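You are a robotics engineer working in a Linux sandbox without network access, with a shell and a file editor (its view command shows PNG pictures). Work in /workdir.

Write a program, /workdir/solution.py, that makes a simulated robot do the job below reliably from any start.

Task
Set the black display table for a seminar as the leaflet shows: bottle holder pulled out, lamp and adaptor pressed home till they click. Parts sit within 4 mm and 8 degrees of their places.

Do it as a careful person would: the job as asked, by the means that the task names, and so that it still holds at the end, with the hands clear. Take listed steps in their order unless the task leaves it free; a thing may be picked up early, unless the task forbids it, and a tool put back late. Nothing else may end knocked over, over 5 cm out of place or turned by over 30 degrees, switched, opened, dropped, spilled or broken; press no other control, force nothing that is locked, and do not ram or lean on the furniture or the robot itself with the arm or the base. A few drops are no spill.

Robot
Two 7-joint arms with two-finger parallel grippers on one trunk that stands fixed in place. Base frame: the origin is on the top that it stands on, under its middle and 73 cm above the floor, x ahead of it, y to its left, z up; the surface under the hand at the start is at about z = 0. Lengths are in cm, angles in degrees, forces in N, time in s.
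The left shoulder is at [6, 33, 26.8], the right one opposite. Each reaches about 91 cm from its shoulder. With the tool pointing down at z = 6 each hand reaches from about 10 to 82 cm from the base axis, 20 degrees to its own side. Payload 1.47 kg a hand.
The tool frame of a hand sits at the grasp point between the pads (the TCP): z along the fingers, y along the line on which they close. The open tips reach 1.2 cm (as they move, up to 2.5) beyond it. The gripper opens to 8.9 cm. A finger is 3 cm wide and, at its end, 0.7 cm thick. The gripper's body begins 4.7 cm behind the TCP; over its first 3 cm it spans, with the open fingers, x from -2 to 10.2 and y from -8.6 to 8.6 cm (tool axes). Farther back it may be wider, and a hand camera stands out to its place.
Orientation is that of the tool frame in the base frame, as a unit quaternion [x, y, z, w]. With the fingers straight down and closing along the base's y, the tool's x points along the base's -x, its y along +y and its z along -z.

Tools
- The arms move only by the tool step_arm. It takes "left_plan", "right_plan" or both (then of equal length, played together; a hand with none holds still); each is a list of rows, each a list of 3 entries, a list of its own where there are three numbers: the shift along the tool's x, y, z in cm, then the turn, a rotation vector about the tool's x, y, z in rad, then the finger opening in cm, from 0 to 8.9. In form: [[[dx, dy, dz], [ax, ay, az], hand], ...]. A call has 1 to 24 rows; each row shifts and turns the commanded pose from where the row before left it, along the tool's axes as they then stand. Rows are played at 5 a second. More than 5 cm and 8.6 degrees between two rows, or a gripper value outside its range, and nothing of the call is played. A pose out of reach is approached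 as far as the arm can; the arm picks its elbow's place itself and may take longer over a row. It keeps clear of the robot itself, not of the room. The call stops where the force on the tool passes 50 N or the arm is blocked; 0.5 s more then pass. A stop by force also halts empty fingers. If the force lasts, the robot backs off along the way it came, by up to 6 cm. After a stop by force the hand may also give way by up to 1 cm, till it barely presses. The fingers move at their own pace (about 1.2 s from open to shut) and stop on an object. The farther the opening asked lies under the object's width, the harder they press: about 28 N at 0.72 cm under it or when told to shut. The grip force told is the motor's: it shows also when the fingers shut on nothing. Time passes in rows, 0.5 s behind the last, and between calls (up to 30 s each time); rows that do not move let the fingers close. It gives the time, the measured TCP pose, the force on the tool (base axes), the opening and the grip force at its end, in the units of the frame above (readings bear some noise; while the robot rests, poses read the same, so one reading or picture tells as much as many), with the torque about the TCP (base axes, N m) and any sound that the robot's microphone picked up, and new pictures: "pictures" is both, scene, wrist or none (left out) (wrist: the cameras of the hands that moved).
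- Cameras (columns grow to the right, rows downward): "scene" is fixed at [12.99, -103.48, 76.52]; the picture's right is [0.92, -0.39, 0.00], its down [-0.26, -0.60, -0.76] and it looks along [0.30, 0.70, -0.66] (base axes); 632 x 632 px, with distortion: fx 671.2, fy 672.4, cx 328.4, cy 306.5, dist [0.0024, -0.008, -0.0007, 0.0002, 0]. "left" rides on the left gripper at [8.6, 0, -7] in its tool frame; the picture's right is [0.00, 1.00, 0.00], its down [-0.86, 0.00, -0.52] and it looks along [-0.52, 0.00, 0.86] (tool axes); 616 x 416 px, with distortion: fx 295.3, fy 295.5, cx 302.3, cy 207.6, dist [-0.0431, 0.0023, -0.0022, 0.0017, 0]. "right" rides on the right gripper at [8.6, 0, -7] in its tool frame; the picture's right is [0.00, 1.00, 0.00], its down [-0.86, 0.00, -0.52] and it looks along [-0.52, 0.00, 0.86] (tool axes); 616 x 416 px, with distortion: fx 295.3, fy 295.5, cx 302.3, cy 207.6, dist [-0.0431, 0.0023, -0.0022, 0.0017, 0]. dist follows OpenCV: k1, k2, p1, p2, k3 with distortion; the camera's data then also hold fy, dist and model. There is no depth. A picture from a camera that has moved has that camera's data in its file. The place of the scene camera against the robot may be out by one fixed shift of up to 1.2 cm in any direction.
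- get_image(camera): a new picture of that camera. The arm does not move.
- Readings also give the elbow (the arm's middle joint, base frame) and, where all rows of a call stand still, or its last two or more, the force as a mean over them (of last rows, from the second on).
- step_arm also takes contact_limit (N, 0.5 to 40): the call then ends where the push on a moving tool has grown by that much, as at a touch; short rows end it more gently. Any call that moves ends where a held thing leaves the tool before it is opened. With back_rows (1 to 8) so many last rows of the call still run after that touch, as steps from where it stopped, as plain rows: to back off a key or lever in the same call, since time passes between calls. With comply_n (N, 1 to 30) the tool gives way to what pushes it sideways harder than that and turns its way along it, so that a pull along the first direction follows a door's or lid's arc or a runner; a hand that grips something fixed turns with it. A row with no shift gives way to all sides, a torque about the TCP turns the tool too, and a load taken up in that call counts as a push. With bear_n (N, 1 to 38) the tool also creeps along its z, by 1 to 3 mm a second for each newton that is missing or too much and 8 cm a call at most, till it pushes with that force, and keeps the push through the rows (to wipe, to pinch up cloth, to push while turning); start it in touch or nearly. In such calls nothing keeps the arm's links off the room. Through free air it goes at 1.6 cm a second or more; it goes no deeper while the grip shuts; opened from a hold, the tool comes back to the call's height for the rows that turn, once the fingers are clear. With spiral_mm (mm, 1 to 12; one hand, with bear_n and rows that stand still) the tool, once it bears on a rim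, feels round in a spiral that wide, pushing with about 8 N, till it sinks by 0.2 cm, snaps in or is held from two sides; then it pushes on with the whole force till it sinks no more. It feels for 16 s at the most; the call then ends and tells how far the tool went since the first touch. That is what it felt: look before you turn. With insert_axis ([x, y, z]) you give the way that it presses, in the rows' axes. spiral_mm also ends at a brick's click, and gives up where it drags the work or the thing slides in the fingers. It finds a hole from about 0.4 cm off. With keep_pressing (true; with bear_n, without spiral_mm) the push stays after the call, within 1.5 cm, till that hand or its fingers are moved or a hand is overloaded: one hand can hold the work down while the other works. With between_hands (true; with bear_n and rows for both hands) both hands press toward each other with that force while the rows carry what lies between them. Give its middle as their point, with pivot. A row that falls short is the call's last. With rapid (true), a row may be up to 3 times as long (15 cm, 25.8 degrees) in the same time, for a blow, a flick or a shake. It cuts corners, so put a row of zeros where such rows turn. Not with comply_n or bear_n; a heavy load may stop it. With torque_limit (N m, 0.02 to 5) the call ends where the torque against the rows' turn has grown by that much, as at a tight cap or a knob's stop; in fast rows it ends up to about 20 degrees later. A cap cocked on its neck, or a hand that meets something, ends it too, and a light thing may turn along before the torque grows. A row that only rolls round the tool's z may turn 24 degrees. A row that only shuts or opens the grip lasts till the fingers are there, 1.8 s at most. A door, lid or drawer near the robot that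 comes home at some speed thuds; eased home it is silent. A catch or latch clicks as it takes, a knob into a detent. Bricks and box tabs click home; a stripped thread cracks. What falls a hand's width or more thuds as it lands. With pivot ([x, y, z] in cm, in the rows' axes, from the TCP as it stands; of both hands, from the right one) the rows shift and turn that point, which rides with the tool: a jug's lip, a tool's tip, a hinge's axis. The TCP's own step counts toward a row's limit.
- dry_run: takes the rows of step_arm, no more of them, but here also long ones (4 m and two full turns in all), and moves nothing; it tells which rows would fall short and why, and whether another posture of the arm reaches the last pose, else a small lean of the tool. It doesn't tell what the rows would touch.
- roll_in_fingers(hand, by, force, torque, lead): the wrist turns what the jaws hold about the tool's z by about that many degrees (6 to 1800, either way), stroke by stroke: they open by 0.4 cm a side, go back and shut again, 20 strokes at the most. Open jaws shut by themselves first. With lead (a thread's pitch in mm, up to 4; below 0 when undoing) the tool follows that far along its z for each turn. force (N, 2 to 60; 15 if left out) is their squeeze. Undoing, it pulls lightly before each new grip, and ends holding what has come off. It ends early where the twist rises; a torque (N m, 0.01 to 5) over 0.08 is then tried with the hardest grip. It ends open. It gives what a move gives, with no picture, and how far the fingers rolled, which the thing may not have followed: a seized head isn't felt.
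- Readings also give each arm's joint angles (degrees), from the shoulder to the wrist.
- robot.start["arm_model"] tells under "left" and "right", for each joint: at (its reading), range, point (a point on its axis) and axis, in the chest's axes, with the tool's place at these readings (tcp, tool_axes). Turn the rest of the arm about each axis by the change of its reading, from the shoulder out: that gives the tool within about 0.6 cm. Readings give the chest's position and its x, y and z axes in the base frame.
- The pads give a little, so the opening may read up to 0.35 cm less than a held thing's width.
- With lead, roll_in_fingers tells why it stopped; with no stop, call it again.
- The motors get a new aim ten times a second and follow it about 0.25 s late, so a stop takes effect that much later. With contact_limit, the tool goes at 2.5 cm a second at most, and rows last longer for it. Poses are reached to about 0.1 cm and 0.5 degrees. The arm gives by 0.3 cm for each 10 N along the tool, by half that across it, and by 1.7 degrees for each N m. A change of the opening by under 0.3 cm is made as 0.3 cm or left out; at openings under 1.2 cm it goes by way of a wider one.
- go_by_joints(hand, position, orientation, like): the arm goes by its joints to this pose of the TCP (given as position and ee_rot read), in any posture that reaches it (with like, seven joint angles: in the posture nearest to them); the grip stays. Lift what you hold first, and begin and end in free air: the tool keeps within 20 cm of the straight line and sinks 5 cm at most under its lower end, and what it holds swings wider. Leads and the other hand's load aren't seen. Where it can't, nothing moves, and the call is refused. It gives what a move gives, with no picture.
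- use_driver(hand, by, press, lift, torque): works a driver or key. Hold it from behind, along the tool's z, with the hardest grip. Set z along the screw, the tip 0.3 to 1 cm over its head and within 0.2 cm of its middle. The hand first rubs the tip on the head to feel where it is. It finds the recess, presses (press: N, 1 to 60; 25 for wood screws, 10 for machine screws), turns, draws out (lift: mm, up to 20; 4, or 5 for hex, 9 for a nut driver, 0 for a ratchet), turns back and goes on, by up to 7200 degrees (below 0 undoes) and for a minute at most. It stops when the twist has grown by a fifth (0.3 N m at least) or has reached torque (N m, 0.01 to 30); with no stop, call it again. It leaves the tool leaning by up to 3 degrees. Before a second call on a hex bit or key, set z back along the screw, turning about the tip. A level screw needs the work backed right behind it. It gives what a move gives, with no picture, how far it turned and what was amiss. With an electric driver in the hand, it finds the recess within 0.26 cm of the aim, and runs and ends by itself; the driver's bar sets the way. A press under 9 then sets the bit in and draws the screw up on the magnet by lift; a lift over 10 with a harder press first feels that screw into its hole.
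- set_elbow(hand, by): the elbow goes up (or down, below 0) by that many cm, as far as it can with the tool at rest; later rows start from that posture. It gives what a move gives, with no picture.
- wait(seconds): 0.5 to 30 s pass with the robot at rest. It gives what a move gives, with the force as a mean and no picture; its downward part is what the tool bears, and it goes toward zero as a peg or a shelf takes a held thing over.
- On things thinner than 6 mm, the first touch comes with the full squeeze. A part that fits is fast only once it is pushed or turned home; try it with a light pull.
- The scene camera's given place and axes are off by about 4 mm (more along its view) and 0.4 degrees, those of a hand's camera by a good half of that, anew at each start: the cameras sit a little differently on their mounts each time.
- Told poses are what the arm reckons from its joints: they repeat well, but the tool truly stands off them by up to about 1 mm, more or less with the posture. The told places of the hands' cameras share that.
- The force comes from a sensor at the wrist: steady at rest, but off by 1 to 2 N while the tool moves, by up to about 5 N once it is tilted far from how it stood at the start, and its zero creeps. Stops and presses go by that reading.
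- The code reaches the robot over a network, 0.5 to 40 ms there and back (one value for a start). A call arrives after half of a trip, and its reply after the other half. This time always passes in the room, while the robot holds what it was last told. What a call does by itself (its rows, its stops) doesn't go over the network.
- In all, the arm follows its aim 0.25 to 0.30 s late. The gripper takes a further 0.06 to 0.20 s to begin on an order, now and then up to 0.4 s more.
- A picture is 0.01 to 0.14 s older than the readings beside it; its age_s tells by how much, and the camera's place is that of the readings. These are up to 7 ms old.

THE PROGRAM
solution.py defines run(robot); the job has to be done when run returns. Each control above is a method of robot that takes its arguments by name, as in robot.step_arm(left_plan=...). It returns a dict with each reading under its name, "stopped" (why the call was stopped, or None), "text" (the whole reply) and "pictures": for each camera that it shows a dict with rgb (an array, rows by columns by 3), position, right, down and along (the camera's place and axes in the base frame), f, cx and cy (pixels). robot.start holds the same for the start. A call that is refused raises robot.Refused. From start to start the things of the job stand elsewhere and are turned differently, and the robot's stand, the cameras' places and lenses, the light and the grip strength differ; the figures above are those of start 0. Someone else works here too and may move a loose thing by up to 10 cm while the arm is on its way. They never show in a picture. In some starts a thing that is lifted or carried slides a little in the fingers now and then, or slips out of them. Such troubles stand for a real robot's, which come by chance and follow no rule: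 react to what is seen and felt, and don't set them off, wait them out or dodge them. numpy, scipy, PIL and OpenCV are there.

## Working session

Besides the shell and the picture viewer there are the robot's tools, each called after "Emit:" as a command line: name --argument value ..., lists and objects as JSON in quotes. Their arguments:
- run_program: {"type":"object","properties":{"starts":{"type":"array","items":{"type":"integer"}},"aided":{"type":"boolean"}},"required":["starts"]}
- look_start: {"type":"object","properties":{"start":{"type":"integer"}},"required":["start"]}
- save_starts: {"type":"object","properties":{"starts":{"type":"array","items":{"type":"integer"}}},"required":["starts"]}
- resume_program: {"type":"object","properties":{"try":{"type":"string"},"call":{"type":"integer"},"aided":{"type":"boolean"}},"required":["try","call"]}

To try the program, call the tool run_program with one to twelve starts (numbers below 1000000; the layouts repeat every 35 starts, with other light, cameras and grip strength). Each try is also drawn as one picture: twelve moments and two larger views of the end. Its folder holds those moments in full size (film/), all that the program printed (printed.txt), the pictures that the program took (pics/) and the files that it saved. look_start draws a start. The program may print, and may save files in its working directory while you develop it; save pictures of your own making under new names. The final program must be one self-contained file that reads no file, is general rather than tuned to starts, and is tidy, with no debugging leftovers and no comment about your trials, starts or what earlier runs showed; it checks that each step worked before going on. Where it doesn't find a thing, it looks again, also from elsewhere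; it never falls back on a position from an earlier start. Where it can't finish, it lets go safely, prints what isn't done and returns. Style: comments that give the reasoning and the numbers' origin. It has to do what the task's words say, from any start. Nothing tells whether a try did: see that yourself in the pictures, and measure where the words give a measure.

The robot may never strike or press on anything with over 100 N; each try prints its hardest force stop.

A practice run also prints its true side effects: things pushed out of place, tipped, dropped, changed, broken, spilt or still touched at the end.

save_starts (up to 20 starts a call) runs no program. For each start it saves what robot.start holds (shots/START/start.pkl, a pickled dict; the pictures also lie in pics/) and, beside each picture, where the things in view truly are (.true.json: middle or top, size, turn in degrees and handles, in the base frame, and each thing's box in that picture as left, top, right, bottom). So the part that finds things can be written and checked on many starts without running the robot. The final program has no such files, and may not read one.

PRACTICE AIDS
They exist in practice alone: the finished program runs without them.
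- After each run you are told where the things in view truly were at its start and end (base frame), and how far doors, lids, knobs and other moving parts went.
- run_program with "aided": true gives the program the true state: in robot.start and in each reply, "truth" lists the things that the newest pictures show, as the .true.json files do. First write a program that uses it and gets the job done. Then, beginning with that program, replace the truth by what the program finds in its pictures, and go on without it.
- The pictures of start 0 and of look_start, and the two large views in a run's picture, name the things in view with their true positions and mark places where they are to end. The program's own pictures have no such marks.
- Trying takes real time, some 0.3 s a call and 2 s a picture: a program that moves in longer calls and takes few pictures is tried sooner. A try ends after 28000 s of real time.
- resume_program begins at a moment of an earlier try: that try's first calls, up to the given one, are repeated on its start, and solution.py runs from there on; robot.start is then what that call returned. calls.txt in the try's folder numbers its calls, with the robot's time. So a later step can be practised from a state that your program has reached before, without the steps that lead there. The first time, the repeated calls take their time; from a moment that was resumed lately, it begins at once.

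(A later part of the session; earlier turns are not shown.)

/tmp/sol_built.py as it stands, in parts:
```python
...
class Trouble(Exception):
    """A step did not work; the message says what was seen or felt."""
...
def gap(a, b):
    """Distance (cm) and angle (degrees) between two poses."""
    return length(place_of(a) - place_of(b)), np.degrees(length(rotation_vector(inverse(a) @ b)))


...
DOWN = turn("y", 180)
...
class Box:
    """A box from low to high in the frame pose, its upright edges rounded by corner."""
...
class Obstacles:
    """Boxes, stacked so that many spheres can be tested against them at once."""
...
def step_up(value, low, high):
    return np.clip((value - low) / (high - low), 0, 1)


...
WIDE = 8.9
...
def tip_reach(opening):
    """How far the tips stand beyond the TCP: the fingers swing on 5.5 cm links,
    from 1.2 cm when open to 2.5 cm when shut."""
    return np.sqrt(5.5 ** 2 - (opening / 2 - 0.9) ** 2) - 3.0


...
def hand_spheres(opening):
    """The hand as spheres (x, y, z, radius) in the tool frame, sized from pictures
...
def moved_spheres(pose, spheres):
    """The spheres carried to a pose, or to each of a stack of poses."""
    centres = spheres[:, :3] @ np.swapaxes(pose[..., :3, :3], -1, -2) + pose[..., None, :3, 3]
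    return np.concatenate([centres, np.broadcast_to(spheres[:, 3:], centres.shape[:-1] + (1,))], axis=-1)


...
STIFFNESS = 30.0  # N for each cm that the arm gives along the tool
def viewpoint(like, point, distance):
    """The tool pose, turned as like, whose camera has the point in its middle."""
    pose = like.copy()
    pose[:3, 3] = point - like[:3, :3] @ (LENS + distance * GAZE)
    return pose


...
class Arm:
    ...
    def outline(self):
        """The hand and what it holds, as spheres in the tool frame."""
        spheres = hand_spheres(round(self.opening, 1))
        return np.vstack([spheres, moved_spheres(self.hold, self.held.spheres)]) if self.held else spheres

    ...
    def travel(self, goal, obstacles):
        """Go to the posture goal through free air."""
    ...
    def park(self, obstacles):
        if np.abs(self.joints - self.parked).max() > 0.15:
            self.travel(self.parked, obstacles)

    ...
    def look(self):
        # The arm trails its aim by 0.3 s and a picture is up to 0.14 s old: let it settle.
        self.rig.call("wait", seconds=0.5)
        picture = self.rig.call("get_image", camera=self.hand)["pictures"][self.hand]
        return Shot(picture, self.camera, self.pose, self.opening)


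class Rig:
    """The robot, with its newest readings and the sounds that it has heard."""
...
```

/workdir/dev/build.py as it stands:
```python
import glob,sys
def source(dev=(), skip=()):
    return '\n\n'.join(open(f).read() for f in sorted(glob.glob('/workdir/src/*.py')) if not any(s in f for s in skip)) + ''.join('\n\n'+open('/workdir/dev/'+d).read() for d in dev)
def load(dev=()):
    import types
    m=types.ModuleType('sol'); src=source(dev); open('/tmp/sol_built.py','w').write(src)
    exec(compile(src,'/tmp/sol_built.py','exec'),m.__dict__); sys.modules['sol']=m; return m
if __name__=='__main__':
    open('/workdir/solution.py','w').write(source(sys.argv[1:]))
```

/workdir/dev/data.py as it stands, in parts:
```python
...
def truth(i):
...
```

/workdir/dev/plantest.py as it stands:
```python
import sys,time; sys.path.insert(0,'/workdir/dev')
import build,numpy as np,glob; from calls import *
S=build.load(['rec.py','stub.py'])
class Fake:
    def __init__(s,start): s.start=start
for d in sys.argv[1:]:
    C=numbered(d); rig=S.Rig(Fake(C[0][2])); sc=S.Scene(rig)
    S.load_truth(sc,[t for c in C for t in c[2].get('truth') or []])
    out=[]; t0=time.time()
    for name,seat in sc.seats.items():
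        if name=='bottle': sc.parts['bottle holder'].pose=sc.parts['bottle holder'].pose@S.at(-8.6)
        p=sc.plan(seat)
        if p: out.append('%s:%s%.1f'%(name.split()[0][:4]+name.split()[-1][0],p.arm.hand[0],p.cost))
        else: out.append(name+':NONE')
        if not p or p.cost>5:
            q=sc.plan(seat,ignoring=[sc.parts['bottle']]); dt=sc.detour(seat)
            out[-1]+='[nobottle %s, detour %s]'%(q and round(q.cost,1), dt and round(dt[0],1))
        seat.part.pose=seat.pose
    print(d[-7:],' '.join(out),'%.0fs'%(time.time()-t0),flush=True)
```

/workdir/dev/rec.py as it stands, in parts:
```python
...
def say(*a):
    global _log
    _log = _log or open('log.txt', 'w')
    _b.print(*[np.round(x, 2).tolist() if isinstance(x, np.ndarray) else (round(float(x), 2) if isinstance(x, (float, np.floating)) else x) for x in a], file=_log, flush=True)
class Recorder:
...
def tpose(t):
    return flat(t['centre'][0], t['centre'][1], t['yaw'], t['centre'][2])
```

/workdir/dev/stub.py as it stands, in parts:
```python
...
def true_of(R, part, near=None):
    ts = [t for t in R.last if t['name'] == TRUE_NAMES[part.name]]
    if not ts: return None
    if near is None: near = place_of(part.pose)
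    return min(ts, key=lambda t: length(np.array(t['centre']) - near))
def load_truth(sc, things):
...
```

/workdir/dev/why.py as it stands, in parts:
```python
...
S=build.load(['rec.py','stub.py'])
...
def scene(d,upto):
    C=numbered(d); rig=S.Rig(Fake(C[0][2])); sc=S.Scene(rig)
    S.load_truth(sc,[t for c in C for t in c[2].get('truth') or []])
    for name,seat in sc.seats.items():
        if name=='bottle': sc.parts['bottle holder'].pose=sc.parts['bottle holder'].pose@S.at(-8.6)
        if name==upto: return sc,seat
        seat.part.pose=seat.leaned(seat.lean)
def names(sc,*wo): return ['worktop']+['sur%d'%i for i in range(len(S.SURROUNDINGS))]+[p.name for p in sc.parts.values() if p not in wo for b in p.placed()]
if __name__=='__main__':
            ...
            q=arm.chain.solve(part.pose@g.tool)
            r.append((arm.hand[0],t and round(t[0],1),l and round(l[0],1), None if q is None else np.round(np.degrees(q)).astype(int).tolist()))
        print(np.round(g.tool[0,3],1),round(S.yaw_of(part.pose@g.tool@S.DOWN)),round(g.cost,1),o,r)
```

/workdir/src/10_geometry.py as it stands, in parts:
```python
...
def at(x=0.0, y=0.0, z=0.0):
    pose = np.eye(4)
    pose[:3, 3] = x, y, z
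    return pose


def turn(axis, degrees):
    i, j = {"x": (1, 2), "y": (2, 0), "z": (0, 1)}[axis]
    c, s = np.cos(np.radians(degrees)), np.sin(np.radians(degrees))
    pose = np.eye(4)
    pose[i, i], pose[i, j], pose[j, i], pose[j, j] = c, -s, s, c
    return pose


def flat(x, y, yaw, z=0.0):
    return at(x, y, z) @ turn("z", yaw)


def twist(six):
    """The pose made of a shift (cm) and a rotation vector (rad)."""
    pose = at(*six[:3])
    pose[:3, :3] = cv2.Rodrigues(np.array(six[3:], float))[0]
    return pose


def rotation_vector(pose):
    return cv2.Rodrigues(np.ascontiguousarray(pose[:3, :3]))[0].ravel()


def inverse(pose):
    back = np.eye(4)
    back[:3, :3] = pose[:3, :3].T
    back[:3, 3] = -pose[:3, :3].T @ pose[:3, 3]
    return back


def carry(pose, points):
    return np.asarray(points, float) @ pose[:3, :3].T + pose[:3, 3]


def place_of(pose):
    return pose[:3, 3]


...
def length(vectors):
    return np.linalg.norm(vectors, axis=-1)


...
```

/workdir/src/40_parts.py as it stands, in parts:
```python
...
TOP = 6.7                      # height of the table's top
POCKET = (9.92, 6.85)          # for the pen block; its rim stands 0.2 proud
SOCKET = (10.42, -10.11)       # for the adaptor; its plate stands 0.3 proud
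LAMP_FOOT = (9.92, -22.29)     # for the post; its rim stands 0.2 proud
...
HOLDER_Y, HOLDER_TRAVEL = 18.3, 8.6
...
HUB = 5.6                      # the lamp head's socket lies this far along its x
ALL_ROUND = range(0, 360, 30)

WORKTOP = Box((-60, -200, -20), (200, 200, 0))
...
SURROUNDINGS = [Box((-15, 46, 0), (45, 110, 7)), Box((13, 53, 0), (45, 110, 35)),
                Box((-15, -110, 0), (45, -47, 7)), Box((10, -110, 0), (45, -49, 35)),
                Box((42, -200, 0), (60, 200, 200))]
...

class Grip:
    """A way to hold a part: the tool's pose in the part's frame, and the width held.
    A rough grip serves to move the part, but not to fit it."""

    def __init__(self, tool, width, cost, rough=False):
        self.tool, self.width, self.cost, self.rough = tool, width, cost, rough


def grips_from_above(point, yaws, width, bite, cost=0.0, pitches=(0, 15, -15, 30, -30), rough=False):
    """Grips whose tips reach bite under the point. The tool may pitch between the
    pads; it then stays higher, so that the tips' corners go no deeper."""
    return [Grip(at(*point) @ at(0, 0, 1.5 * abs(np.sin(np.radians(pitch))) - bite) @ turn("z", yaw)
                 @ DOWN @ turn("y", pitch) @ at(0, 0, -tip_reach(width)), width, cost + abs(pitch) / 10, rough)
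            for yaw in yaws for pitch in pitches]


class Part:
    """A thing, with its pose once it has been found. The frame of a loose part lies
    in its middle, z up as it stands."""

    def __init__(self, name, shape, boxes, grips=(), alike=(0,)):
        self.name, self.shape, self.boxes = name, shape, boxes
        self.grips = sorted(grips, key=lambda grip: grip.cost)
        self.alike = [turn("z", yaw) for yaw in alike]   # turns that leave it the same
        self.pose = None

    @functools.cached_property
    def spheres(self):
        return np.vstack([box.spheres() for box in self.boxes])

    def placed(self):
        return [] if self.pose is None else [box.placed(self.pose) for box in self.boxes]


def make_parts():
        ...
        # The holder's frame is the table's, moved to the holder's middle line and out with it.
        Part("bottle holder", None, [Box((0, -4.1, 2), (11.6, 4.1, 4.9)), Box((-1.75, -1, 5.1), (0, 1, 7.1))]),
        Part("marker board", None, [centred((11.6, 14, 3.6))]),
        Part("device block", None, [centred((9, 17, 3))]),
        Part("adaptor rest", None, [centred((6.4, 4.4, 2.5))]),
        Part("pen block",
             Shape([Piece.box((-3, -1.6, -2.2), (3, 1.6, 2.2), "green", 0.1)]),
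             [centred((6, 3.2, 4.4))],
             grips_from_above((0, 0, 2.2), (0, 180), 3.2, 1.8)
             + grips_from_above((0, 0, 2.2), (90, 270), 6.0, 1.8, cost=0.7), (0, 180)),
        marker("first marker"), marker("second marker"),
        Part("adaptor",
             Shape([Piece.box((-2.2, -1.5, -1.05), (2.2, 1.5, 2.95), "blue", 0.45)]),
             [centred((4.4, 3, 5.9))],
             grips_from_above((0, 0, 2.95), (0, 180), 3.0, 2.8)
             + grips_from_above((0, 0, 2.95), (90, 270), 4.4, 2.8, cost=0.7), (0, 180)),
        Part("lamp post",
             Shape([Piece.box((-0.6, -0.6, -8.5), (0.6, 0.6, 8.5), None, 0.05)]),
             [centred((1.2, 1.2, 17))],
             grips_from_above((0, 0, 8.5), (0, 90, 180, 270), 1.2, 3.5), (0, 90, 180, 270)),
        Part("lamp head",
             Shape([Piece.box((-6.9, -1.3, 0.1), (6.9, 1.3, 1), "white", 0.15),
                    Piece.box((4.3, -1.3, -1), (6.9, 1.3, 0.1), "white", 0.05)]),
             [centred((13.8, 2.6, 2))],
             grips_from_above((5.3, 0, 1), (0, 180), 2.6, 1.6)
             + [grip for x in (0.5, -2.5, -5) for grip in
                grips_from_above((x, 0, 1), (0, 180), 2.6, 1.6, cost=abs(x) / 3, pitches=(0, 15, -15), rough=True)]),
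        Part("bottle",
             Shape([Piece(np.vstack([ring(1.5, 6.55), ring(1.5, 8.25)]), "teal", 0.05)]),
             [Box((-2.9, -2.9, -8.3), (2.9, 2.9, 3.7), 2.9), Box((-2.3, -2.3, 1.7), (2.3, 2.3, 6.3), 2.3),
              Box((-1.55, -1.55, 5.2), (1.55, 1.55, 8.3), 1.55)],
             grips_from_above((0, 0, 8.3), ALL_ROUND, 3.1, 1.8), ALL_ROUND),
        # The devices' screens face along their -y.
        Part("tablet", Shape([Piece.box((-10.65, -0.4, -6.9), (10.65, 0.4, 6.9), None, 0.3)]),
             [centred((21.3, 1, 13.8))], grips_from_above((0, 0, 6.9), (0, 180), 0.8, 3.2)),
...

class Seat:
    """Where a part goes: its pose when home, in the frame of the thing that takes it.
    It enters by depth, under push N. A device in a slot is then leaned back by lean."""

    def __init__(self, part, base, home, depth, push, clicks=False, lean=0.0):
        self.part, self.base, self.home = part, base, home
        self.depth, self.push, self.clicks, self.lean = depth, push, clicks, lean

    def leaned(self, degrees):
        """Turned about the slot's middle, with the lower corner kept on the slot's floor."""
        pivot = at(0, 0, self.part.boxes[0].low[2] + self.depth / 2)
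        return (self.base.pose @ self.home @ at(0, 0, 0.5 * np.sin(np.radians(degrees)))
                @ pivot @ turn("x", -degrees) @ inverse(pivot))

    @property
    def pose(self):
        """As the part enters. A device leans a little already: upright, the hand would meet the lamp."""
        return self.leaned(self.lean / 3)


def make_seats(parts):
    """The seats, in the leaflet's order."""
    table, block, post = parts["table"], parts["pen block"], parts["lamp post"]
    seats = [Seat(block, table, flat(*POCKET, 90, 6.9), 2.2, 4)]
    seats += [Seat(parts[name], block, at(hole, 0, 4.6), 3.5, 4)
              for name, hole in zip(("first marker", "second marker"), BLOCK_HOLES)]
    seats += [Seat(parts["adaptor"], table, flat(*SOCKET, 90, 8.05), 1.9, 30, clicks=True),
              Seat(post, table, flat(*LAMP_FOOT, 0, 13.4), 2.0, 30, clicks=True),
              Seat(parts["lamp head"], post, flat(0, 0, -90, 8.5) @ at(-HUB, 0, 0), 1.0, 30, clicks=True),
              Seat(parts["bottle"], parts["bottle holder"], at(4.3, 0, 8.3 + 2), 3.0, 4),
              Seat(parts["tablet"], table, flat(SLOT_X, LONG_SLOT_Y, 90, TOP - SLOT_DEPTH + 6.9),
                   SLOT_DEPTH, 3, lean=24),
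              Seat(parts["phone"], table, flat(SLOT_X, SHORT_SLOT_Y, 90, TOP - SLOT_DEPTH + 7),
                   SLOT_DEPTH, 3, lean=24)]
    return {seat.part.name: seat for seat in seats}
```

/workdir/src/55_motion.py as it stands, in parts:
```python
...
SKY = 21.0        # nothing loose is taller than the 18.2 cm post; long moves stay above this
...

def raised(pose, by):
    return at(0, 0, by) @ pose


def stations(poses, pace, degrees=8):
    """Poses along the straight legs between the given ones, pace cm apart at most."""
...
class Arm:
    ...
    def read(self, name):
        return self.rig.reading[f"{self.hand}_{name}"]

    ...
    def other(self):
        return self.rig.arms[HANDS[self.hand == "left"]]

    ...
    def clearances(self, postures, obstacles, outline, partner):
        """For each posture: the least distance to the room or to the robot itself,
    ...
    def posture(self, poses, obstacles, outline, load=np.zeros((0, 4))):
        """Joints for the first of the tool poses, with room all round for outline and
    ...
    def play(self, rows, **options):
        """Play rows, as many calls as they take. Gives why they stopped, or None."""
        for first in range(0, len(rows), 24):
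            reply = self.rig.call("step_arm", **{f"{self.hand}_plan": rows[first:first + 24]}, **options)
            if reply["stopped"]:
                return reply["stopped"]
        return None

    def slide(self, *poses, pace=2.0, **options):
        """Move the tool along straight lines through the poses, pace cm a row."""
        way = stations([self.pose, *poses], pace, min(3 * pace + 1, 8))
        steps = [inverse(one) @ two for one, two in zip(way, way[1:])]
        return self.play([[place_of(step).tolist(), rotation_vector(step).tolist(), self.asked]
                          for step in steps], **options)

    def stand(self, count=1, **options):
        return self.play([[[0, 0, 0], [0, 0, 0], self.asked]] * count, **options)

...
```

```bash
cd /workdir; python3 - <<'E'
p='src/40_parts.py'; s=open(p).read()
a=s.index('class Seat:'); b=s.index('def make_seats')
s=s[:a]+'''class Seat:
    """Where a part goes: its pose when home, in the frame of the thing that takes it.
    It enters by depth, under push N. A device in a slot then comes to lean back."""

    def __init__(self, part, base, home, depth, push, clicks=False, leans=False):
        self.part, self.base, self.home = part, base, home
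        self.depth, self.push, self.clicks, self.leans = depth, push, clicks, leans

    def leaned(self, degrees):
        """Turned about the slot's middle, with the lower corner kept on the slot's floor."""
        pivot = at(0, 0, self.part.boxes[0].low[2] + self.depth / 2)
        return (self.base.pose @ self.home @ at(0, 0, 0.5 * np.sin(np.radians(degrees)))
                @ pivot @ turn("x", -degrees) @ inverse(pivot))

    @property
    def pose(self):
        """Where the hand brings the part. At 6 degrees a device is sure to tip the
        right way, and the hand keeps off the lamp."""
        return self.leaned(6 if self.leans else 0)

    @property
    def rest(self):
        """Where the part ends. A device wedges in its slot."""
        return self.leaned(WEDGE if self.leans else 0)

    def parting(self, tool, width):
        """The tool poses and openings by which the hand leaves the part. A device is
        let down on the nearer finger, which backs off to 0.5 cm behind its top edge."""
        if not self.leans:
            return [(tool, width + SPARE), (raised(tool, VIEW_RISE), width + SPARE)]
        upright = self.leaned(0) @ inverse(self.pose) @ tool
        back = self.base.pose[:3, 0] * (7.0 / 2 - 8.0)
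        end = at(*back) @ raised(upright, -0.9)
        return [(tool, width + 0.6), (end, 7.0), (raised(end, VIEW_RISE), 7.0)]


'''+s[b:]
s=s.replace('lean=24','leans=True')
s=s.replace("ALL_ROUND = range(0, 360, 30)\n","""WEDGE = 33                     # degrees by which a device leans in its slot
ALL_ROUND = range(0, 360, 30)
SPARE = 1.6       # the fingers open this much wider than what they take or leave
VIEW_RISE = 9.0   # from this far above a grip, the camera has the part in its middle
""")
s=s.replace("cost=abs(x) / 3, pitches=(0, 15, -15), rough=True)","cost=abs(x) / 3, rough=True)")
s=s.replace("pitches=(0, 15, -15, 30, -30), rough=False):","rough=False):")
s=s.replace("for yaw in yaws for pitch in pitches]","for yaw in yaws for pitch in (0, 15, -15, 30, -30, 45, -45)]")
open(p,'w').write(s)

p='src/55_motion.py'; s=open(p).read()
s=s.replace('''def raised(pose, by):
    return at(0, 0, by) @ pose


''','')
s=s.replace('''    def slide(self, *poses, pace=2.0, **options):
        """Move the tool along straight lines through the poses, pace cm a row."""
        way = stations([self.pose, *poses], pace, min(3 * pace + 1, 8))
        steps = [inverse(one) @ two for one, two in zip(way, way[1:])]
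        return self.play([[place_of(step).tolist(), rotation_vector(step).tolist(), self.asked]
                          for step in steps], **options)
''','''    def slide(self, *poses, pace=2.0, opening=None, **options):
        """Move the tool along straight lines through the poses, pace cm a row,
        while the fingers go evenly to opening."""
        way = stations([self.pose, *poses], pace, min(3 * pace + 1, 8))
        steps = [inverse(one) @ two for one, two in zip(way, way[1:])]
        openings = np.linspace(self.asked, self.asked if opening is None else opening, len(way))[1:]
        self.asked = float(openings[-1])
        return self.play([[place_of(step).tolist(), rotation_vector(step).tolist(), float(opening)]
                          for step, opening in zip(steps, openings)], **options)
''')
open(p,'w').write(s)
p='src/10_geometry.py'; s=open(p).read()
s=s.replace('''def twist(six):''','''def raised(pose, by):
    return at(0, 0, by) @ pose


def twist(six):''')
open(p,'w').write(s)
E
cat > src/60_planning.py <<'E'
# ---------------------------------------------------------------------------
# Choosing a hand, a grip and a way
# ---------------------------------------------------------------------------

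Way = collections.namedtuple("Way", "cost joints")
Plan = collections.namedtuple("Plan", "cost arm grip joints")


class Scene:
    """What stands where, and what the arms can do about it."""

    def __init__(self, rig):
        self.arms = list(rig.arms.values())
        self.parts = make_parts()
        self.seats = make_seats(self.parts)
        self.table = self.parts["table"]

    def obstacles(self, *without):
        """The first two boxes are the surfaces that the fingers work close to."""
        if self.table.pose is None:
            # Before the table is found: anything low, and a leaflet as near as it can stand.
            return Obstacles([Box((-60, -200, -20), (200, 200, SKY - 2)), Box((40, -200, 0), (200, 200, 34))])
        return Obstacles([WORKTOP] + [box for part in self.parts.values() if part not in without
                                      for box in part.placed()]
                         + [box.placed(self.table.pose) for box in SURROUNDINGS])

    def way_out(self, part):
        """The level shift that takes the part out from under the table's edge."""
        if place_of(part.pose)[2] < TOP - 2:
            slab = Obstacles(self.table.placed())
            spheres = moved_spheres(part.pose, part.spheres)
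            spheres[:, 2] = TOP - 0.9
            for distance, way in itertools.product(range(12), ((-1, 0, 0), (0, 1, 0), (0, -1, 0))):
                shift = self.table.pose[:3, :3] @ way * distance
                if slab.clearances(spheres + [*shift, 0]).min() > 0.7:
                    return shift
        return np.zeros(3)

    @staticmethod
    def approach(arm, moves, obstacles, rises, load=np.zeros((0, 4))):
        """The Way to slide the hand through moves, which are (tool pose, opening),
        coming from one of the rises above the first; None if there is none."""
        poses, openings = zip(*moves)
        outlines = [hand_spheres(round(min(opening, WIDE), 1)) for opening in openings]
        spheres = np.array([moved_spheres(*pair) for pair in
                            [(raised(poses[0], rises[0]), outlines[0]), *zip(poses, outlines)]])
        clear = obstacles.clearances(np.linspace(spheres[:-1], spheres[1:], 7)).min(axis=0)
        # The worktop's height is sure; a thing's place only to a few millimetres.
        if clear[0] < 0.15 or clear[1:].min() < 0.35:
            return None
        crowding = (step_up(clear[1], 0.8, 0.35) ** 2 + (step_up(clear[2:], 2.0, 0.35) ** 2).sum()) * 2
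        for rise in rises:
            found = arm.posture([raised(poses[0], rise), *poses], obstacles, outlines[0], load)
            if found:
                return Way(crowding + found[1] + (rise - rises[0]) / 5, found[0])
        return None

    def way_to_take(self, arm, part, grip, obstacles):
        grasp = part.pose @ grip.tool
        out = at(*self.way_out(part)) @ raised(grasp, 0.3)
        return self.approach(arm, [(grasp, grip.width + SPARE), (out, grip.width), (raised(out, VIEW_RISE), grip.width)],
                             obstacles, VIEW_RISE + np.array([0, 5, 10]))

    def way_to_leave(self, arm, seat, hold, width, obstacles, known=None):
        """The cheapest Way to seat a part that sits in the hand as hold, and which of
        its like turns it then takes; None if there is none."""
        known, ways = {} if known is None else known, []
        for alike in seat.part.alike:
            tool = seat.pose @ alike @ inverse(hold)
            key = (arm.hand, width, (np.round(tool, 2) + 0).tobytes())
            if key not in known:
                known[key] = self.approach(arm, [(tool, width), *seat.parting(tool, width)], obstacles,
                                           seat.depth + np.array([3, 6, 10]), moved_spheres(hold, seat.part.spheres))
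            if known[key]:
                ways.append((known[key], alike))
        return min(ways, key=lambda way: way[0].cost, default=None)

    def plan(self, seat, rough=False, ignoring=(), takes=None):
        """The cheapest Plan that brings a part from where it is to the seat, or None.
        takes keeps the ways to take it, for further calls with the part unmoved."""
        part, takes, known, best = seat.part, {} if takes is None else takes, {}, None
        obstacles = self.obstacles(part, *ignoring)
        for grip, arm in itertools.product([grip for grip in part.grips if rough or not grip.rough], self.arms):
            if best and grip.cost >= best.cost - 0.2:
                break
            if (grip, arm) not in takes:
                takes[grip, arm] = self.way_to_take(arm, part, grip, obstacles)
            take = takes[grip, arm]
            if not take or (best and grip.cost + take.cost >= best.cost):
                continue
            leave = self.way_to_leave(arm, seat, inverse(grip.tool), grip.width, obstacles, known)
            if leave and (not best or grip.cost + take.cost + leave[0].cost < best.cost):
                best = Plan(grip.cost + take.cost + leave[0].cost, arm, grip, take.joints)
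        return best

    def free_spots(self, part):
        """Places where the part can wait, those farthest from all other work first."""
        spots = [carry(self.table.pose, (x, y, TOP)) for x in (5, 8) for y in (15, 18.5, 22)]
        spots += [np.array([x, y, 0.0]) for x in (9, 14, 19) for y in range(-21, 22, 6)]
        busy = [other.pose for other in self.parts.values() if other.grips and other is not part]
        busy += [self.table.pose @ at(x, y) for x, y in (POCKET, SOCKET, LAMP_FOOT, (-3, -8), (-3, 5),
                                                         (-4, HOLDER_Y), (-10, HOLDER_Y))]
        busy = np.array([place_of(pose)[:2] for pose in busy if pose is not None])
        return sorted(spots, key=lambda spot: -length(busy - spot[:2]).min())

    def detour(self, seat):
        """A waiting place for the seat's part, from which it can be brought on to the
        seat. Gives the cost of both moves and that place as a Seat, or None."""
        part, takes, best, tried = seat.part, {}, None, 0
        here, obstacles = part.pose, self.obstacles(part)
        for spot in self.free_spots(part):
            for yaw in range(0, 360, 45) if len(part.alike) < 4 else [0]:
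                pose = flat(spot[0], spot[1], yaw, spot[2] - part.boxes[0].low[2])
                if obstacles.clearances(moved_spheres(raised(pose, 1.5), part.spheres)).min() < 1.4:
                    continue
                stop = Seat(part, self.table, inverse(self.table.pose) @ pose, 0.0, 2)
                first = self.plan(stop, rough=True, takes=takes)
                if not first or (best and first.cost >= best[0]):
                    continue
                part.pose = pose
                second = self.plan(seat)
                part.pose, tried = here, tried + 1
                if second and (not best or first.cost + second.cost < best[0]):
                    best = first.cost + second.cost, stop
            if tried >= (3 if best else 12):
                break
        return best
E
sed -i 's/seat.part.pose=seat.leaned(seat.lean)/seat.part.pose=seat.rest/' dev/why.py; sed -i 's/seat.part.pose=seat.pose/seat.part.pose=seat.rest/' dev/plantest.py
export OMP_NUM_THREADS=1 OPENBLAS_NUM_THREADS=1
(timeout 500 python3 dev/plantest.py runs/010_start3[5-9] runs/010_start40 > /tmp/p1 2>&1 &) ; timeout 500 python3 dev/plantest.py runs/010_start4[1-6] > /tmp/p2 2>&1; sleep 20; cat /tmp/p1 /tmp/p2
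```

```text
start35 penb:l4.4 firsm:r0.0 secom:l0.3 adapa:r0.5 lampp:r0.0 lamph:r2.7 bottb:l0.0 tablt:r0.9 phonp:r0.0 1s
start36 pen block:NONE[nobottle 0.5, detour None] firsm:l0.0 secom:l0.3 adapa:l5.2[nobottle 5.2, detour 8.3] lampp:r0.0 lamph:r6.1[nobottle 6.1, detour 10.3] bottb:l0.0 tablt:r0.6 phonp:r0.3 16s
start37 penb:l3.3 firsm:l0.5 secom:r0.3 adapa:l0.0 lampp:l1.5 lamph:l2.7 bottb:r0.0 tablt:r0.9 phonp:r0.2 1s
start38 penb:l3.6 firsm:l0.0 secom:l0.3 adapa:r0.8 lampp:r0.0 lamph:r8.7[nobottle 8.7, detour 10.5] bottb:r0.0 tablt:r2.5 phonp:r0.1 4s
start39 penb:l2.6 firsm:l0.6 secom:r0.3 adapa:r0.0 lampp:l1.5 lamph:l2.7 bottb:l2.1 tablt:r1.1 phonp:r0.4 3s
start40 penb:r3.1 firsm:l0.0 secom:l0.3 adapa:l0.0 lampp:l1.5 lamph:l2.7 bottb:l0.0 tablt:r0.5 phonp:r0.1 1s
start41 penb:r3.2 firsm:l0.0 secom:l0.3 adapa:l0.0 lampp:l1.5 lamph:l4.1 bottb:r0.0 tablt:r1.7 phonp:r0.8 2s
start42 penb:r0.4 firsm:l0.0 secom:l0.3 adapa:r2.2 lampp:l1.5 lamph:r6.7[nobottle 6.7, detour 12.3] bottb:r0.0 tablt:r0.6 phonp:r0.4 9s
start43 penb:l0.4 firsm:l0.0 secom:l0.3 adapa:r0.0 lampp:l0.0 lamph:r5.7[nobottle 5.7, detour 6.2] bottb:r0.0 tablt:l0.5 phonp:r1.2 6s
start44 penb:l2.9 firsm:l0.0 secom:l0.3 adapa:r2.2 lampp:r0.0 lamph:r7.0[nobottle 7.0, detour 5.8] bottb:l0.0 tablt:r0.9 phonp:r0.1 3s
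start45 penb:r0.4 firsm:l0.4 secom:r0.3 adaptor:NONE[nobottle None, detour None] lampp:l1.5 lamp head:NONE[nobottle None, detour 6.4] bottb:l1.1 tablt:r1.5 phonp:r0.1 9s
start46 penb:r5.6[nobottle 5.6, detour 7.8] firsm:l0.1 secom:l0.3 adapa:l1.5 lampp:l1.5 lamp head:NONE[nobottle None, detour None] bottb:r1.5 tablt:r3.7 phonp:r0.0 5s
```

```bash
cd /workdir; export OMP_NUM_THREADS=1 OPENBLAS_NUM_THREADS=1; python3 - <<'E'
s=open('dev/why.py').read()
s=s.replace("['worktop']+['sur%d'%i for i in range(len(S.SURROUNDINGS))]+[p.name for p in sc.parts.values() if p not in wo for b in p.placed()]","['worktop']+[p.name for p in sc.parts.values() if p not in wo for b in p.placed()]+['sur%d'%i for i in range(len(S.SURROUNDINGS))]")
s=s.replace("t and round(t[0],1),l and round(l[0],1), None if q is None else np.round(np.degrees(q)).astype(int).tolist()","t and round(float(t[0]),1),l and round(float(l[0][0]),1)")
open('dev/why.py','w').write(s)
E
python3 dev/why.py runs/010_start45 'adaptor' 12;python3 dev/why.py runs/010_start45 'lamp head' 10; python3 dev/why.py runs/010_start46 'lamp head' 16;  python3 dev/why.py runs/010_start43 'lamp head' 10
```

```text
[26.5 19.2  3. ] [29.7 -1.9  0. ]
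-0.0 -56 0.0 ['table -0.4 bottle holder -0.3', 'table 1.6'] [('l', None, 0.0), ('r', None, 0.0)]
0.0 124 0.0 ['table -0.4 bottle holder -0.3', 'table 1.6'] [('l', None, 0.0), ('r', None, 0.0)]
-0.0 34 0.7 ['bottle holder -1.2 table -0.3', 'leaflet 1.2 table 1.8'] [('l', None, 0.0), ('r', None, 0.0)]
0.0 -146 0.7 ['bottle holder -1.2 table -0.3', 'table 1.8'] [('l', None, 0.0), ('r', None, 0.0)]
0.6 -56 1.5 ['table -0.8 bottle holder -0.3', 'table 1.7'] [('l', None, 0.0), ('r', None, 0.0)]
-0.6 -56 1.5 ['table -0.1 bottle holder 0.1', 'table 1.7'] [('l', None, 0.0), ('r', None, 0.0)]
-0.6 124 1.5 ['table -0.1 bottle holder 0.1', 'table 1.7'] [('l', None, 0.0), ('r', None, 0.0)]
0.6 124 1.5 ['table -0.8 bottle holder -0.3', 'first marker 0.8 table 1.7'] [('l', None, 0.0), ('r', None, 0.0)]
0.0 34 2.2 ['bottle holder -1.2 table -0.9', 'table 1.8'] [('l', None, 0.0), ('r', None, 0.0)]
-0.0 34 2.2 ['bottle holder -1.4 table 0.2', 'leaflet -1.9 leaflet 0.4'] [('l', None, 0.0), ('r', None, 0.0)]
-0.0 -146 2.2 ['bottle holder -1.4 table 0.2', 'table 1.8'] [('l', None, 0.0), ('r', None, 0.0)]
0.0 -146 2.2 ['bottle holder -1.2 table -0.9', 'table 1.8'] [('l', None, 0.0), ('r', None, 0.0)]
[ 23.1 -19.2   1. ] [29.7 -1.9  0. ]
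5.3 -28 0.0 ['table -1.1 worktop 0.5', 'lamp post 1.5'] [('l', None, None), ('r', None, 1.2)]
5.3 152 0.0 ['table -1.1 worktop 0.5', 'lamp post 1.5'] [('l', None, None), ('r', None, 1.2)]
0.5 -28 0.2 ['worktop 0.5', ''] [('l', 0.0, 0.0), ('r', None, 0.0)]
0.5 152 0.2 ['worktop 0.5 table 1.9', ''] [('l', 0.0, 0.0), ('r', None, 0.0)]
-2.5 -28 0.8 ['worktop 0.5', ''] [('l', 0.0, 0.0), ('r', None, 0.0)]
-2.5 152 0.8 ['worktop 0.5 table 1.9', ''] [('l', 0.0, 0.0), ('r', None, 0.0)]
5.9 -28 1.5 ['table -1.9 tablet 0.4', 'lamp post 1.5'] [('l', None, None), ('r', None, 1.2)]
4.7 -28 1.5 ['table -0.5 worktop 0.6', 'lamp post 1.5'] [('l', None, 1.2), ('r', None, 1.2)]
4.7 152 1.5 ['table -0.5 worktop 0.6', 'lamp post 1.5'] [('l', None, 1.2), ('r', None, 1.2)]
5.9 152 1.5 ['table -1.9 tablet 0.4', 'lamp post 1.5'] [('l', None, None), ('r', None, 1.2)]
[ 26.6 -21.2   1. ] [29.7 -1.9  0. ]
5.3 -104 0.0 ['table -0.8 worktop 0.5', 'lamp post 1.5'] [('l', None, None), ('r', None, 1.2)]
5.3 76 0.0 ['table -0.8 worktop 0.5', 'lamp post 1.5'] [('l', None, None), ('r', None, 1.2)]
0.5 -104 0.2 ['table -1.7 worktop 0.5', ''] [('l', None, 0.0), ('r', None, 0.0)]
0.5 76 0.2 ['table -1.7 worktop 0.5', ''] [('l', None, 0.0), ('r', None, 0.0)]
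-2.5 -104 0.8 ['table -1.7 worktop 0.5', ''] [('l', None, 0.0), ('r', None, 0.0)]
-2.5 76 0.8 ['table -1.7 worktop 0.5', ''] [('l', None, 0.0), ('r', None, 0.0)]
5.9 -104 1.5 ['tablet -0.7 table 0.2', 'lamp post 1.5'] [('l', None, None), ('r', None, 1.2)]
4.7 -104 1.5 ['table -0.9 worktop 0.6', 'lamp post 1.5'] [('l', None, 1.2), ('r', None, 1.2)]
4.7 76 1.5 ['table -0.9 worktop 0.6', 'lamp post 1.5'] [('l', None, 1.2), ('r', None, 1.2)]
5.9 76 1.5 ['tablet -0.7 table 0.2', 'lamp post 1.5'] [('l', None, None), ('r', None, 1.2)]
1.1 -104 1.7 ['table -1.4 worktop 0.6', ''] [('l', None, None), ('r', None, 0.0)]
-0.1 -104 1.7 ['table -1.5 worktop 0.6', ''] [('l', None, 0.0), ('r', None, 0.0)]
-0.1 76 1.7 ['table -1.5 worktop 0.6', ''] [('l', None, 0.0), ('r', None, 0.0)]
1.1 76 1.7 ['table -1.4 worktop 0.6', ''] [('l', None, None), ('r', None, 0.0)]
-5.0 -104 1.7 ['table -1.8 worktop 0.5', ''] [('l', None, 0.0), ('r', None, 0.0)]
-5.0 76 1.7 ['table -1.8 worktop 0.5', ''] [('l', None, 0.0), ('r', None, 0.0)]
[ 17.4 -20.    1. ] [24.7  3.1  0. ]
5.3 144 0.0 ['worktop 0.5', 'lamp post 1.5'] [('l', None, 1.2), ('r', None, 1.2)]
5.3 -36 0.0 ['worktop 0.5', 'lamp post 1.5'] [('l', None, 1.2), ('r', None, 1.2)]
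0.5 144 0.2 ['worktop 0.5', ''] [('l', None, 0.0), ('r', None, 0.0)]
0.5 -36 0.2 ['worktop 0.5', ''] [('l', None, 0.0), ('r', None, 0.0)]
-2.5 144 0.8 ['worktop 0.5 tablet 0.7', ''] [('l', None, 0.0), ('r', None, 0.0)]
-2.5 -36 0.8 ['worktop 0.5 table 1.0', ''] [('l', None, 0.0), ('r', None, 0.0)]
5.9 144 1.5 ['worktop 0.6', 'lamp post 1.5'] [('l', 0.0, None), ('r', None, 1.2)]
4.7 144 1.5 ['worktop 0.6 table 1.0', 'lamp post 1.5'] [('l', None, 1.2), ('r', None, 1.2)]
4.7 -36 1.5 ['worktop 0.6', 'lamp post 1.5'] [('l', None, 1.2), ('r', None, 1.2)]
5.9 -36 1.5 ['worktop 0.6', 'lamp post 1.5'] [('l', 0.0, None), ('r', None, 1.2)]
```

```bash
cd /workdir; export OMP_NUM_THREADS=1 OPENBLAS_NUM_THREADS=1; python3 - <<'E'
p='src/40_parts.py'; s=open(p).read()
a=s.index('class Grip:'); b=s.index('class Part:')
s=s[:a]+'''# A way to take a part. tool: the tool's pose in the part's frame as the fingers shut;
# hold: the part's pose in the tool's frame once the pads have squared it.
# A rough grip serves to move the part, but not to fit it.
Grip = collections.namedtuple("Grip", "cost width tool hold rough")


def grips_from_above(point, yaws, width, bite, cost=0.0, rough=False, shifts=(0,), rolls=(0,)):
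    """Grips whose tips reach bite under the point. To keep off things beside the part,
    the tool may shift or pitch between the pads, or roll a little against them;
    it then stays higher, so that the tips' corners go no deeper."""
    grips = []
    for yaw, shift, roll, pitch in itertools.product(yaws, shifts, rolls, (0, 15, -15, 30, -30, 45, -45)):
        higher = 1.5 * abs(np.sin(np.radians(pitch))) + (width + SPARE) / 2 * abs(np.sin(np.radians(roll)))
        tips = at(*point) @ at(0, 0, higher - bite) @ turn("z", yaw) @ at(shift, 0, 0) @ DOWN
        tool, square = (tips @ turn("x", by) @ turn("y", pitch) @ at(0, 0, -tip_reach(width)) for by in (roll, 0))
        grips.append(Grip(cost + abs(pitch) / 10 + abs(roll) / 4 + 1.5 * abs(shift), width, tool, inverse(square), rough))
    return grips


'''+s[b:]
s=s.replace('''             grips_from_above((0, 0, 2.2), (0, 180), 3.2, 1.8)
             + grips_from_above((0, 0, 2.2), (90, 270), 6.0, 1.8, cost=0.7), (0, 180)),''','''             grips_from_above((0, 0, 2.2), (0, 180), 3.2, 1.8, shifts=(0, 1.5, -1.5), rolls=ROLLS)
             + grips_from_above((0, 0, 2.2), (90, 270), 6.0, 1.8, cost=0.7, shifts=(0, 1, -1)), (0, 180)),''')
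s=s.replace('''             grips_from_above((0, 0, 2.95), (0, 180), 3.0, 2.8)
             + grips_from_above((0, 0, 2.95), (90, 270), 4.4, 2.8, cost=0.7), (0, 180)),''','''             grips_from_above((0, 0, 2.95), (0, 180), 3.0, 2.8, shifts=(0, 1, -1))
             + grips_from_above((0, 0, 2.95), (0, 180), 3.0, 1.8, cost=1.5, shifts=(0, 1, -1), rolls=ROLLS)
             + grips_from_above((0, 0, 2.95), (90, 270), 4.4, 2.4, cost=0.7, shifts=(0, 0.7, -0.7)), (0, 180)),''')
s=s.replace('''             grips_from_above((5.3, 0, 1), (0, 180), 2.6, 1.6)
             + [grip for x in (0.5, -2.5, -5) for grip in
                grips_from_above((x, 0, 1), (0, 180), 2.6, 1.6, cost=abs(x) / 3, rough=True)]),''','''             grips_from_above((5.3, 0, 1), (0, 180), 2.6, 1.6, rolls=ROLLS)
             + [grip for x in (3, 0.5, -2.5, -5) for grip in
                grips_from_above((x, 0, 1), (0, 180), 2.6, 1.6, cost=abs(x) / 3, rough=True, rolls=ROLLS)]),''')
s=s.replace("SPARE = 1.6 ","ROLLS = (0, 12, -12)\nSPARE = 1.2 ")
open(p,'w').write(s)
p='src/60_planning.py'; s=open(p).read()
a=s.index('    def plan('); b=s.index('    def free_spots')
s=s[:a]+'''    def plan(self, seat, rough=False, ignoring=(), takes=None):
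        """The cheapest Plan that brings a part from where it is to the seat, or None.
        takes keeps the ways to take it, for further calls with the part unmoved."""
        part, takes, known, best = seat.part, {} if takes is None else takes, {}, None
        obstacles, beside = self.obstacles(part, *ignoring), self.beside(seat, *ignoring)
        for (number, grip), arm in itertools.product(enumerate(part.grips), self.arms):
            if best and grip.cost >= best.cost - 0.2:
                break
            if grip.rough and not rough:
                continue
            if (number, arm) not in takes:
                takes[number, arm] = self.way_to_take(arm, part, grip, obstacles)
            take = takes[number, arm]
            if not take or (best and grip.cost + take.cost >= best.cost):
                continue
            leave = self.way_to_leave(arm, seat, grip.hold, grip.width, beside, known)
            if leave and (not best or grip.cost + take.cost + leave[0].cost < best.cost):
                best = Plan(grip.cost + take.cost + leave[0].cost, arm, grip, take.joints)
        return best

'''+s[b:]
s=s.replace('''    def way_out(self''','''    def beside(self, seat, *without):
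        """What the hand has to keep off at the seat. A loose base lies under the part."""
        return self.obstacles(seat.part, *without, *[seat.base] * bool(seat.base.grips))

    def way_out(self''')
open(p,'w').write(s)
E
(timeout 500 python3 dev/plantest.py runs/010_start3[5-9] runs/010_start40 > /tmp/p1 2>&1 &) ; timeout 500 python3 dev/plantest.py runs/010_start4[1-6] > /tmp/p2 2>&1; sleep 10; cat /tmp/p1 /tmp/p2
```

```text
start35 penb:l4.3 firsm:r0.0 secom:l0.3 adapa:r0.5 lampp:r0.0 lamph:r1.4 bottb:l0.0 tablt:r0.8 phonp:r0.0 3s
start36 penb:l10.3[nobottle 0.4, detour 15.4] firsm:l0.0 secom:l0.3 adapa:l5.2[nobottle 5.2, detour 8.3] lampp:r0.0 lamph:r5.0 bottb:l0.0 tablt:r0.6 phonp:r0.3 52s
start37 penb:l2.5 firsm:l0.5 secom:r0.3 adapa:l0.0 lampp:l1.5 lamph:l1.5 bottb:r0.0 tablt:r0.8 phonp:r0.2 1s
start38 penb:l3.6 firsm:l0.0 secom:l0.3 adapa:r0.8 lampp:r0.0 lamph:r7.5[nobottle 7.5, detour 7.5] bottb:r0.0 tablt:r2.2 phonp:r0.1 13s
start39 penb:l2.6 firsm:l0.6 secom:r0.3 adapa:r0.0 lampp:l1.5 lamph:l1.5 bottb:l2.1 tablt:r1.0 phonp:r0.4 3s
start40 penb:r3.1 firsm:l0.0 secom:l0.3 adapa:l0.0 lampp:l1.5 lamph:l1.5 bottb:l0.0 tablt:r0.5 phonp:r0.1 2s
start41 penb:r3.1 firsm:l0.0 secom:l0.3 adapa:l0.0 lampp:l1.5 lamph:l3.0 bottb:r0.0 tablt:r1.6 phonp:r0.8 2s
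start42 penb:r0.4 firsm:l0.0 secom:l0.3 adapa:r2.2 lampp:l1.5 lamph:l5.4[nobottle 5.4, detour 9.8] bottb:r0.0 tablt:r0.5 phonp:r0.4 27s
start43 penb:l0.4 firsm:l0.0 secom:l0.3 adapa:r0.0 lampp:l0.0 lamph:l3.0 bottb:r0.0 tablt:l0.4 phonp:r1.2 1s
start44 penb:l2.7 firsm:l0.0 secom:l0.3 adapa:r2.2 lampp:r0.0 lamph:r5.9[nobottle 5.9, detour 7.2] bottb:l0.0 tablt:r0.8 phonp:r0.1 7s
start45 penb:r0.4 firsm:l0.4 secom:r0.3 adapa:r4.4 lampp:l1.5 lamp head:NONE[nobottle None, detour 5.2] bottb:l1.1 tablt:r1.5 phonp:r0.1 20s
start46 penb:r5.6[nobottle 5.6, detour 7.7] firsm:l0.1 secom:l0.3 adapa:l1.5 lampp:l1.5 lamph:l5.4[nobottle 5.4, detour 6.9] bottb:r1.5 tablt:r3.7 phonp:r0.0 15s
```

```bash
cd /workdir; cat > dev/e7.py <<'E'
def run(robot):
    R = Recorder(robot); rig = Rig(R); L, Rt = rig.arms['left'], rig.arms['right']
    sc = Scene(rig); P = sc.parts
    def go(arm, q):
        o = sc.obstacles(); arm.other.park(o); arm.travel(q, o)
    def view(arm, pose):
        q = arm.posture([pose], sc.obstacles(), arm.outline())
        if q is None: say('no posture', arm.hand, place_of(pose)); return False
        arm.travel(q[0], sc.obstacles()); arm.look(); return True
    for arm in (L, Rt):
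        x, y, z = place_of(arm.pose)
        arm.slide(at(min(30 - x, 0), 0, max(38 - z, 0)) @ arm.pose, pace=3)
    for arm, y in ((L, 20), (Rt, -20)): view(arm, flat(25, y, 0, 46) @ DOWN @ turn('y', 18))
    view(Rt, flat(28, -38, -60, 44) @ DOWN @ turn('y', 18))
    load_truth(sc, R.all)
    def tell(arm, what, part):
        arm.look(); t = true_of(R, part, place_of(arm.pose @ arm.hold) if arm.held else None)
        rel = None if t is None else carry(inverse(arm.pose), t['centre'])
        say(what, part.name, arm.hand, 'call', R.n, place_of(arm.pose), 'F', arm.force, 'op', arm.opening, arm.read('grasp_force'), t and (t['centre'], t['yaw'], t['tilt']), 'off', (rel - place_of(arm.hold)) if arm.held and t else None)
        return t
    def take(seat, rough=False):
        part = seat.part
        for _ in range(4):
            plan = sc.plan(seat, rough); arm, grip = plan.arm, plan.grip
            say('PLAN', part.name, arm.hand, plan.cost, grip.cost, np.degrees(plan.joints))
            arm.grip(grip.width + SPARE); go(arm, plan.joints)
            t = tell(arm, 'view', part)
            if t and gap(tpose(t), part.pose)[0] > 0.5: say('MOVED'); part.pose = tpose(t); continue
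            G = part.pose @ grip.tool
            near = carry(part.pose, [0, 0, part.boxes[-1].high[2]])[2] + 0.8 - (moved_spheres(G, arm.outline())[:, 2].min() - 0.35)
            arm.slide(raised(G, near), pace=1); t = tell(arm, 'near', part)
            if t and gap(tpose(t), part.pose)[0] > 0.5: say('MOVED'); part.pose = tpose(t); arm.slide(raised(G, 9)); continue
            if arm.slide(G, pace=0.4, contact_limit=4): raise Trouble('touch')
            arm.grip(0); arm.held, arm.hold = part, grip.hold; tell(arm, 'held', part)
            out = at(*sc.way_out(part)) @ raised(G, 0.3); part.pose = None
            arm.slide(out, raised(out, VIEW_RISE), pace=1); tell(arm, 'lifted', part)
            if arm.opening < 0.3: raise Trouble('lost')
            return arm, grip
    def put(arm, grip, seat):
        part = seat.part
        way, alike = sc.way_to_leave(arm, seat, arm.hold, grip.width, sc.beside(seat))
        go(arm, way.joints); tell(arm, 'above', part)
        T = seat.pose @ alike @ inverse(arm.hold)
        arm.slide(raised(T, seat.depth + 1.0), pace=1); tell(arm, 'hover', part)
        if arm.opening < 0.3: raise Trouble('lost')
        f0 = arm.force
        st = arm.slide(raised(T, -2.5), pace=0.25, contact_limit=2.5)
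        say('  touch at', arm.pose[2, 3] - T[2, 3], arm.force - f0); tell(arm, 'touch', part)
        for k in range(30):
            f = arm.force - f0
            if f[2] > (seat.push if seat.clicks else 7): break
            arm.play([[(arm.pose[:3, :3].T @ [0, 0, -0.1]).tolist(), [0, 0, 0], 0.0]])
            say('  push', arm.pose[2, 3] - T[2, 3], arm.force - f0)
        t = tell(arm, 'pressed', part)
        for k in range(3):
            f = (arm.force - f0)[2]
            if f > 1.5: arm.slide(raised(arm.pose, (f - 0.5) / STIFFNESS), pace=0.3)
        say('  eased', arm.pose[2, 3] - T[2, 3], arm.force - f0)
        part.pose = arm.pose @ arm.hold; arm.held = None; say('  reckoned', place_of(part.pose))
        arm.asked = arm.opening
        for k, (pose, opening) in enumerate(seat.parting(arm.pose, grip.width)):
            if k == 0: arm.grip(opening)
            else: arm.slide(pose, pace=0.3 if seat.leans and k == 1 else 1.5, opening=opening)
            if seat.leans: tell(arm, 'parting', part)
        t = tell(arm, 'left', part)
        if seat.leans: part.pose = seat.rest
    def pull():
        H = P['bottle holder']; arm = L
        K = H.pose @ at(-1.75, 0, 5.4) @ turn('z', 180) @ DOWN @ at(0, 0, -tip_reach(2))
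        way = sc.approach(arm, [(K, 3.2), (at(-8.6) @ K, 3.2)], sc.obstacles(H), [9])
        arm.grip(3.2); go(arm, way.joints); arm.look(); arm.slide(K, pace=0.5, contact_limit=4); arm.grip(0); arm.look(); say('knob', arm.opening)
        for k in range(11):
            st = arm.slide(at(-1, 0, 0) @ arm.pose, pace=0.25, contact_limit=12); say('pull', place_of(arm.pose) - place_of(K), arm.force)
            if st: break
        arm.slide(at(0.2) @ arm.pose); arm.grip(3.2); arm.slide(raised(arm.pose, 10)); arm.grip(WIDE); arm.look(); say(R.truth['display table bottle holder'])
        H.pose = at(-8.6) @ H.pose
        for yaw, pitch in ((30, 25), (270, 0), (180, 20), (320, -20)):
            view(L, viewpoint(turn('z', yaw) @ DOWN @ turn('y', pitch), carry(H.pose, [4.3, 0, 5]), 26))
    for name, seat in sc.seats.items():
        if name == 'bottle': pull()
        arm, grip = take(seat); put(arm, grip, seat)
    for arm in (Rt, L):
        arm.grip(WIDE); arm.other.park(sc.obstacles())
        view(arm, viewpoint(turn('z', 60 if arm is Rt else -60) @ DOWN @ turn('y', -10), carry(sc.table.pose, [3, -5, 10]), 42))
    L.park(sc.obstacles()); say(R.last)
E
python3 dev/build.py rec.py stub.py e7.py
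```

```text
(no output)
```

Emit:
run_program --starts '[43]' --aided true

```text
start 43: the program crashed; ended at 369 s after 347 calls; force stops 0; side effects: none; picture: runs/011_start43/film.png
truly, at the start (base frame, cm): small bottle middle [20.6, 14.1, 8.3], turned -21.0 degrees; display tablet middle [28.2, -30.3, 8.1], turned 1.0 degrees; phone middle [28.3, -35.0, 8.2], turned 1.0 degrees; board marker middle [35.4, 42.5, 7.1], turned -89.0 degrees; board marker middle [35.5, 36.5, 7.1], turned -89.0 degrees; pen block middle [7.5, -8.5, 2.2], turned 28.0 degrees; lamp post middle [44.7, 36.4, 9.7], turned -89.0 degrees; mains adaptor middle [27.9, 34.8, 3.0], turned 108.0 degrees; leaflet middle [51.7, -1.4, 20.0], turned -92.0 degrees; marker board middle [40.2, 39.4, 1.8], turned -89.0 degrees; display table bottle holder middle [30.5, 21.4, 5.0], slid to 0.0 (shut 0.0, open 8.6); model table middle [22.1, 53.5, 2.7], turned -90.0 degrees; model star base middle [39.1, 61.9, 2.2], turned -90.0 degrees; model table rest middle [22.4, 58.2, 1.4], turned -90.0 degrees
truly, at the end (base frame, cm): small bottle middle [20.6, 14.1, 8.3], turned -21.0 degrees; display tablet middle [28.2, -30.3, 8.1], turned 1.0 degrees; phone middle [28.3, -35.0, 8.2], turned 1.0 degrees; board marker middle [34.6, 8.3, 11.4], turned 90.0 degrees; board marker middle [34.5, 11.6, 11.4], turned -151.0 degrees; pen block middle [34.6, 9.9, 6.9], turned 90.0 degrees; lamp post middle [34.6, -19.3, 12.7], turned 0.0 degrees; lamp head middle [34.6, -13.7, 21.0], turned -89.0 degrees; mains adaptor middle [35.7, -7.1, 9.6], turned 90.0 degrees; leaflet middle [51.7, -1.4, 20.0], turned -92.0 degrees; device block middle [28.3, -32.7, 1.5], turned -89.0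 degrees; adaptor rest middle [18.9, -2.6, 1.3], turned -90.0 degrees; castor body middle [27.5, -52.3, 2.8], turned -90.0 degrees; castor stem middle [13.3, -62.5, 2.8], turned -90.0 degrees; body rest middle [28.0, -52.2, 1.5], turned -90.0 degrees; castor axle middle [15.1, -70.6, 4.1], turned -90.0 degrees
truly, parts that move: display table bottle holder slides from 0 (shut) to 86 (open) mm: 0 at the start, 0 to 0 on the way, 0 at the end
Traceback (most recent call last):
  File "solution.py", line 1269, in run
    if name == 'bottle': pull()
                         ~~~~^^
  File "solution.py", line 1260, in pull
    arm.grip(3.2); go(arm, way.joints); arm.look(); arm.slide(K, pace=0.5, contact_limit=4); arm.grip(0); arm.look(); say('knob', arm.opening)
                           ^^^^^^^^^^
AttributeError: 'NoneType' object has no attribute 'joints'
```

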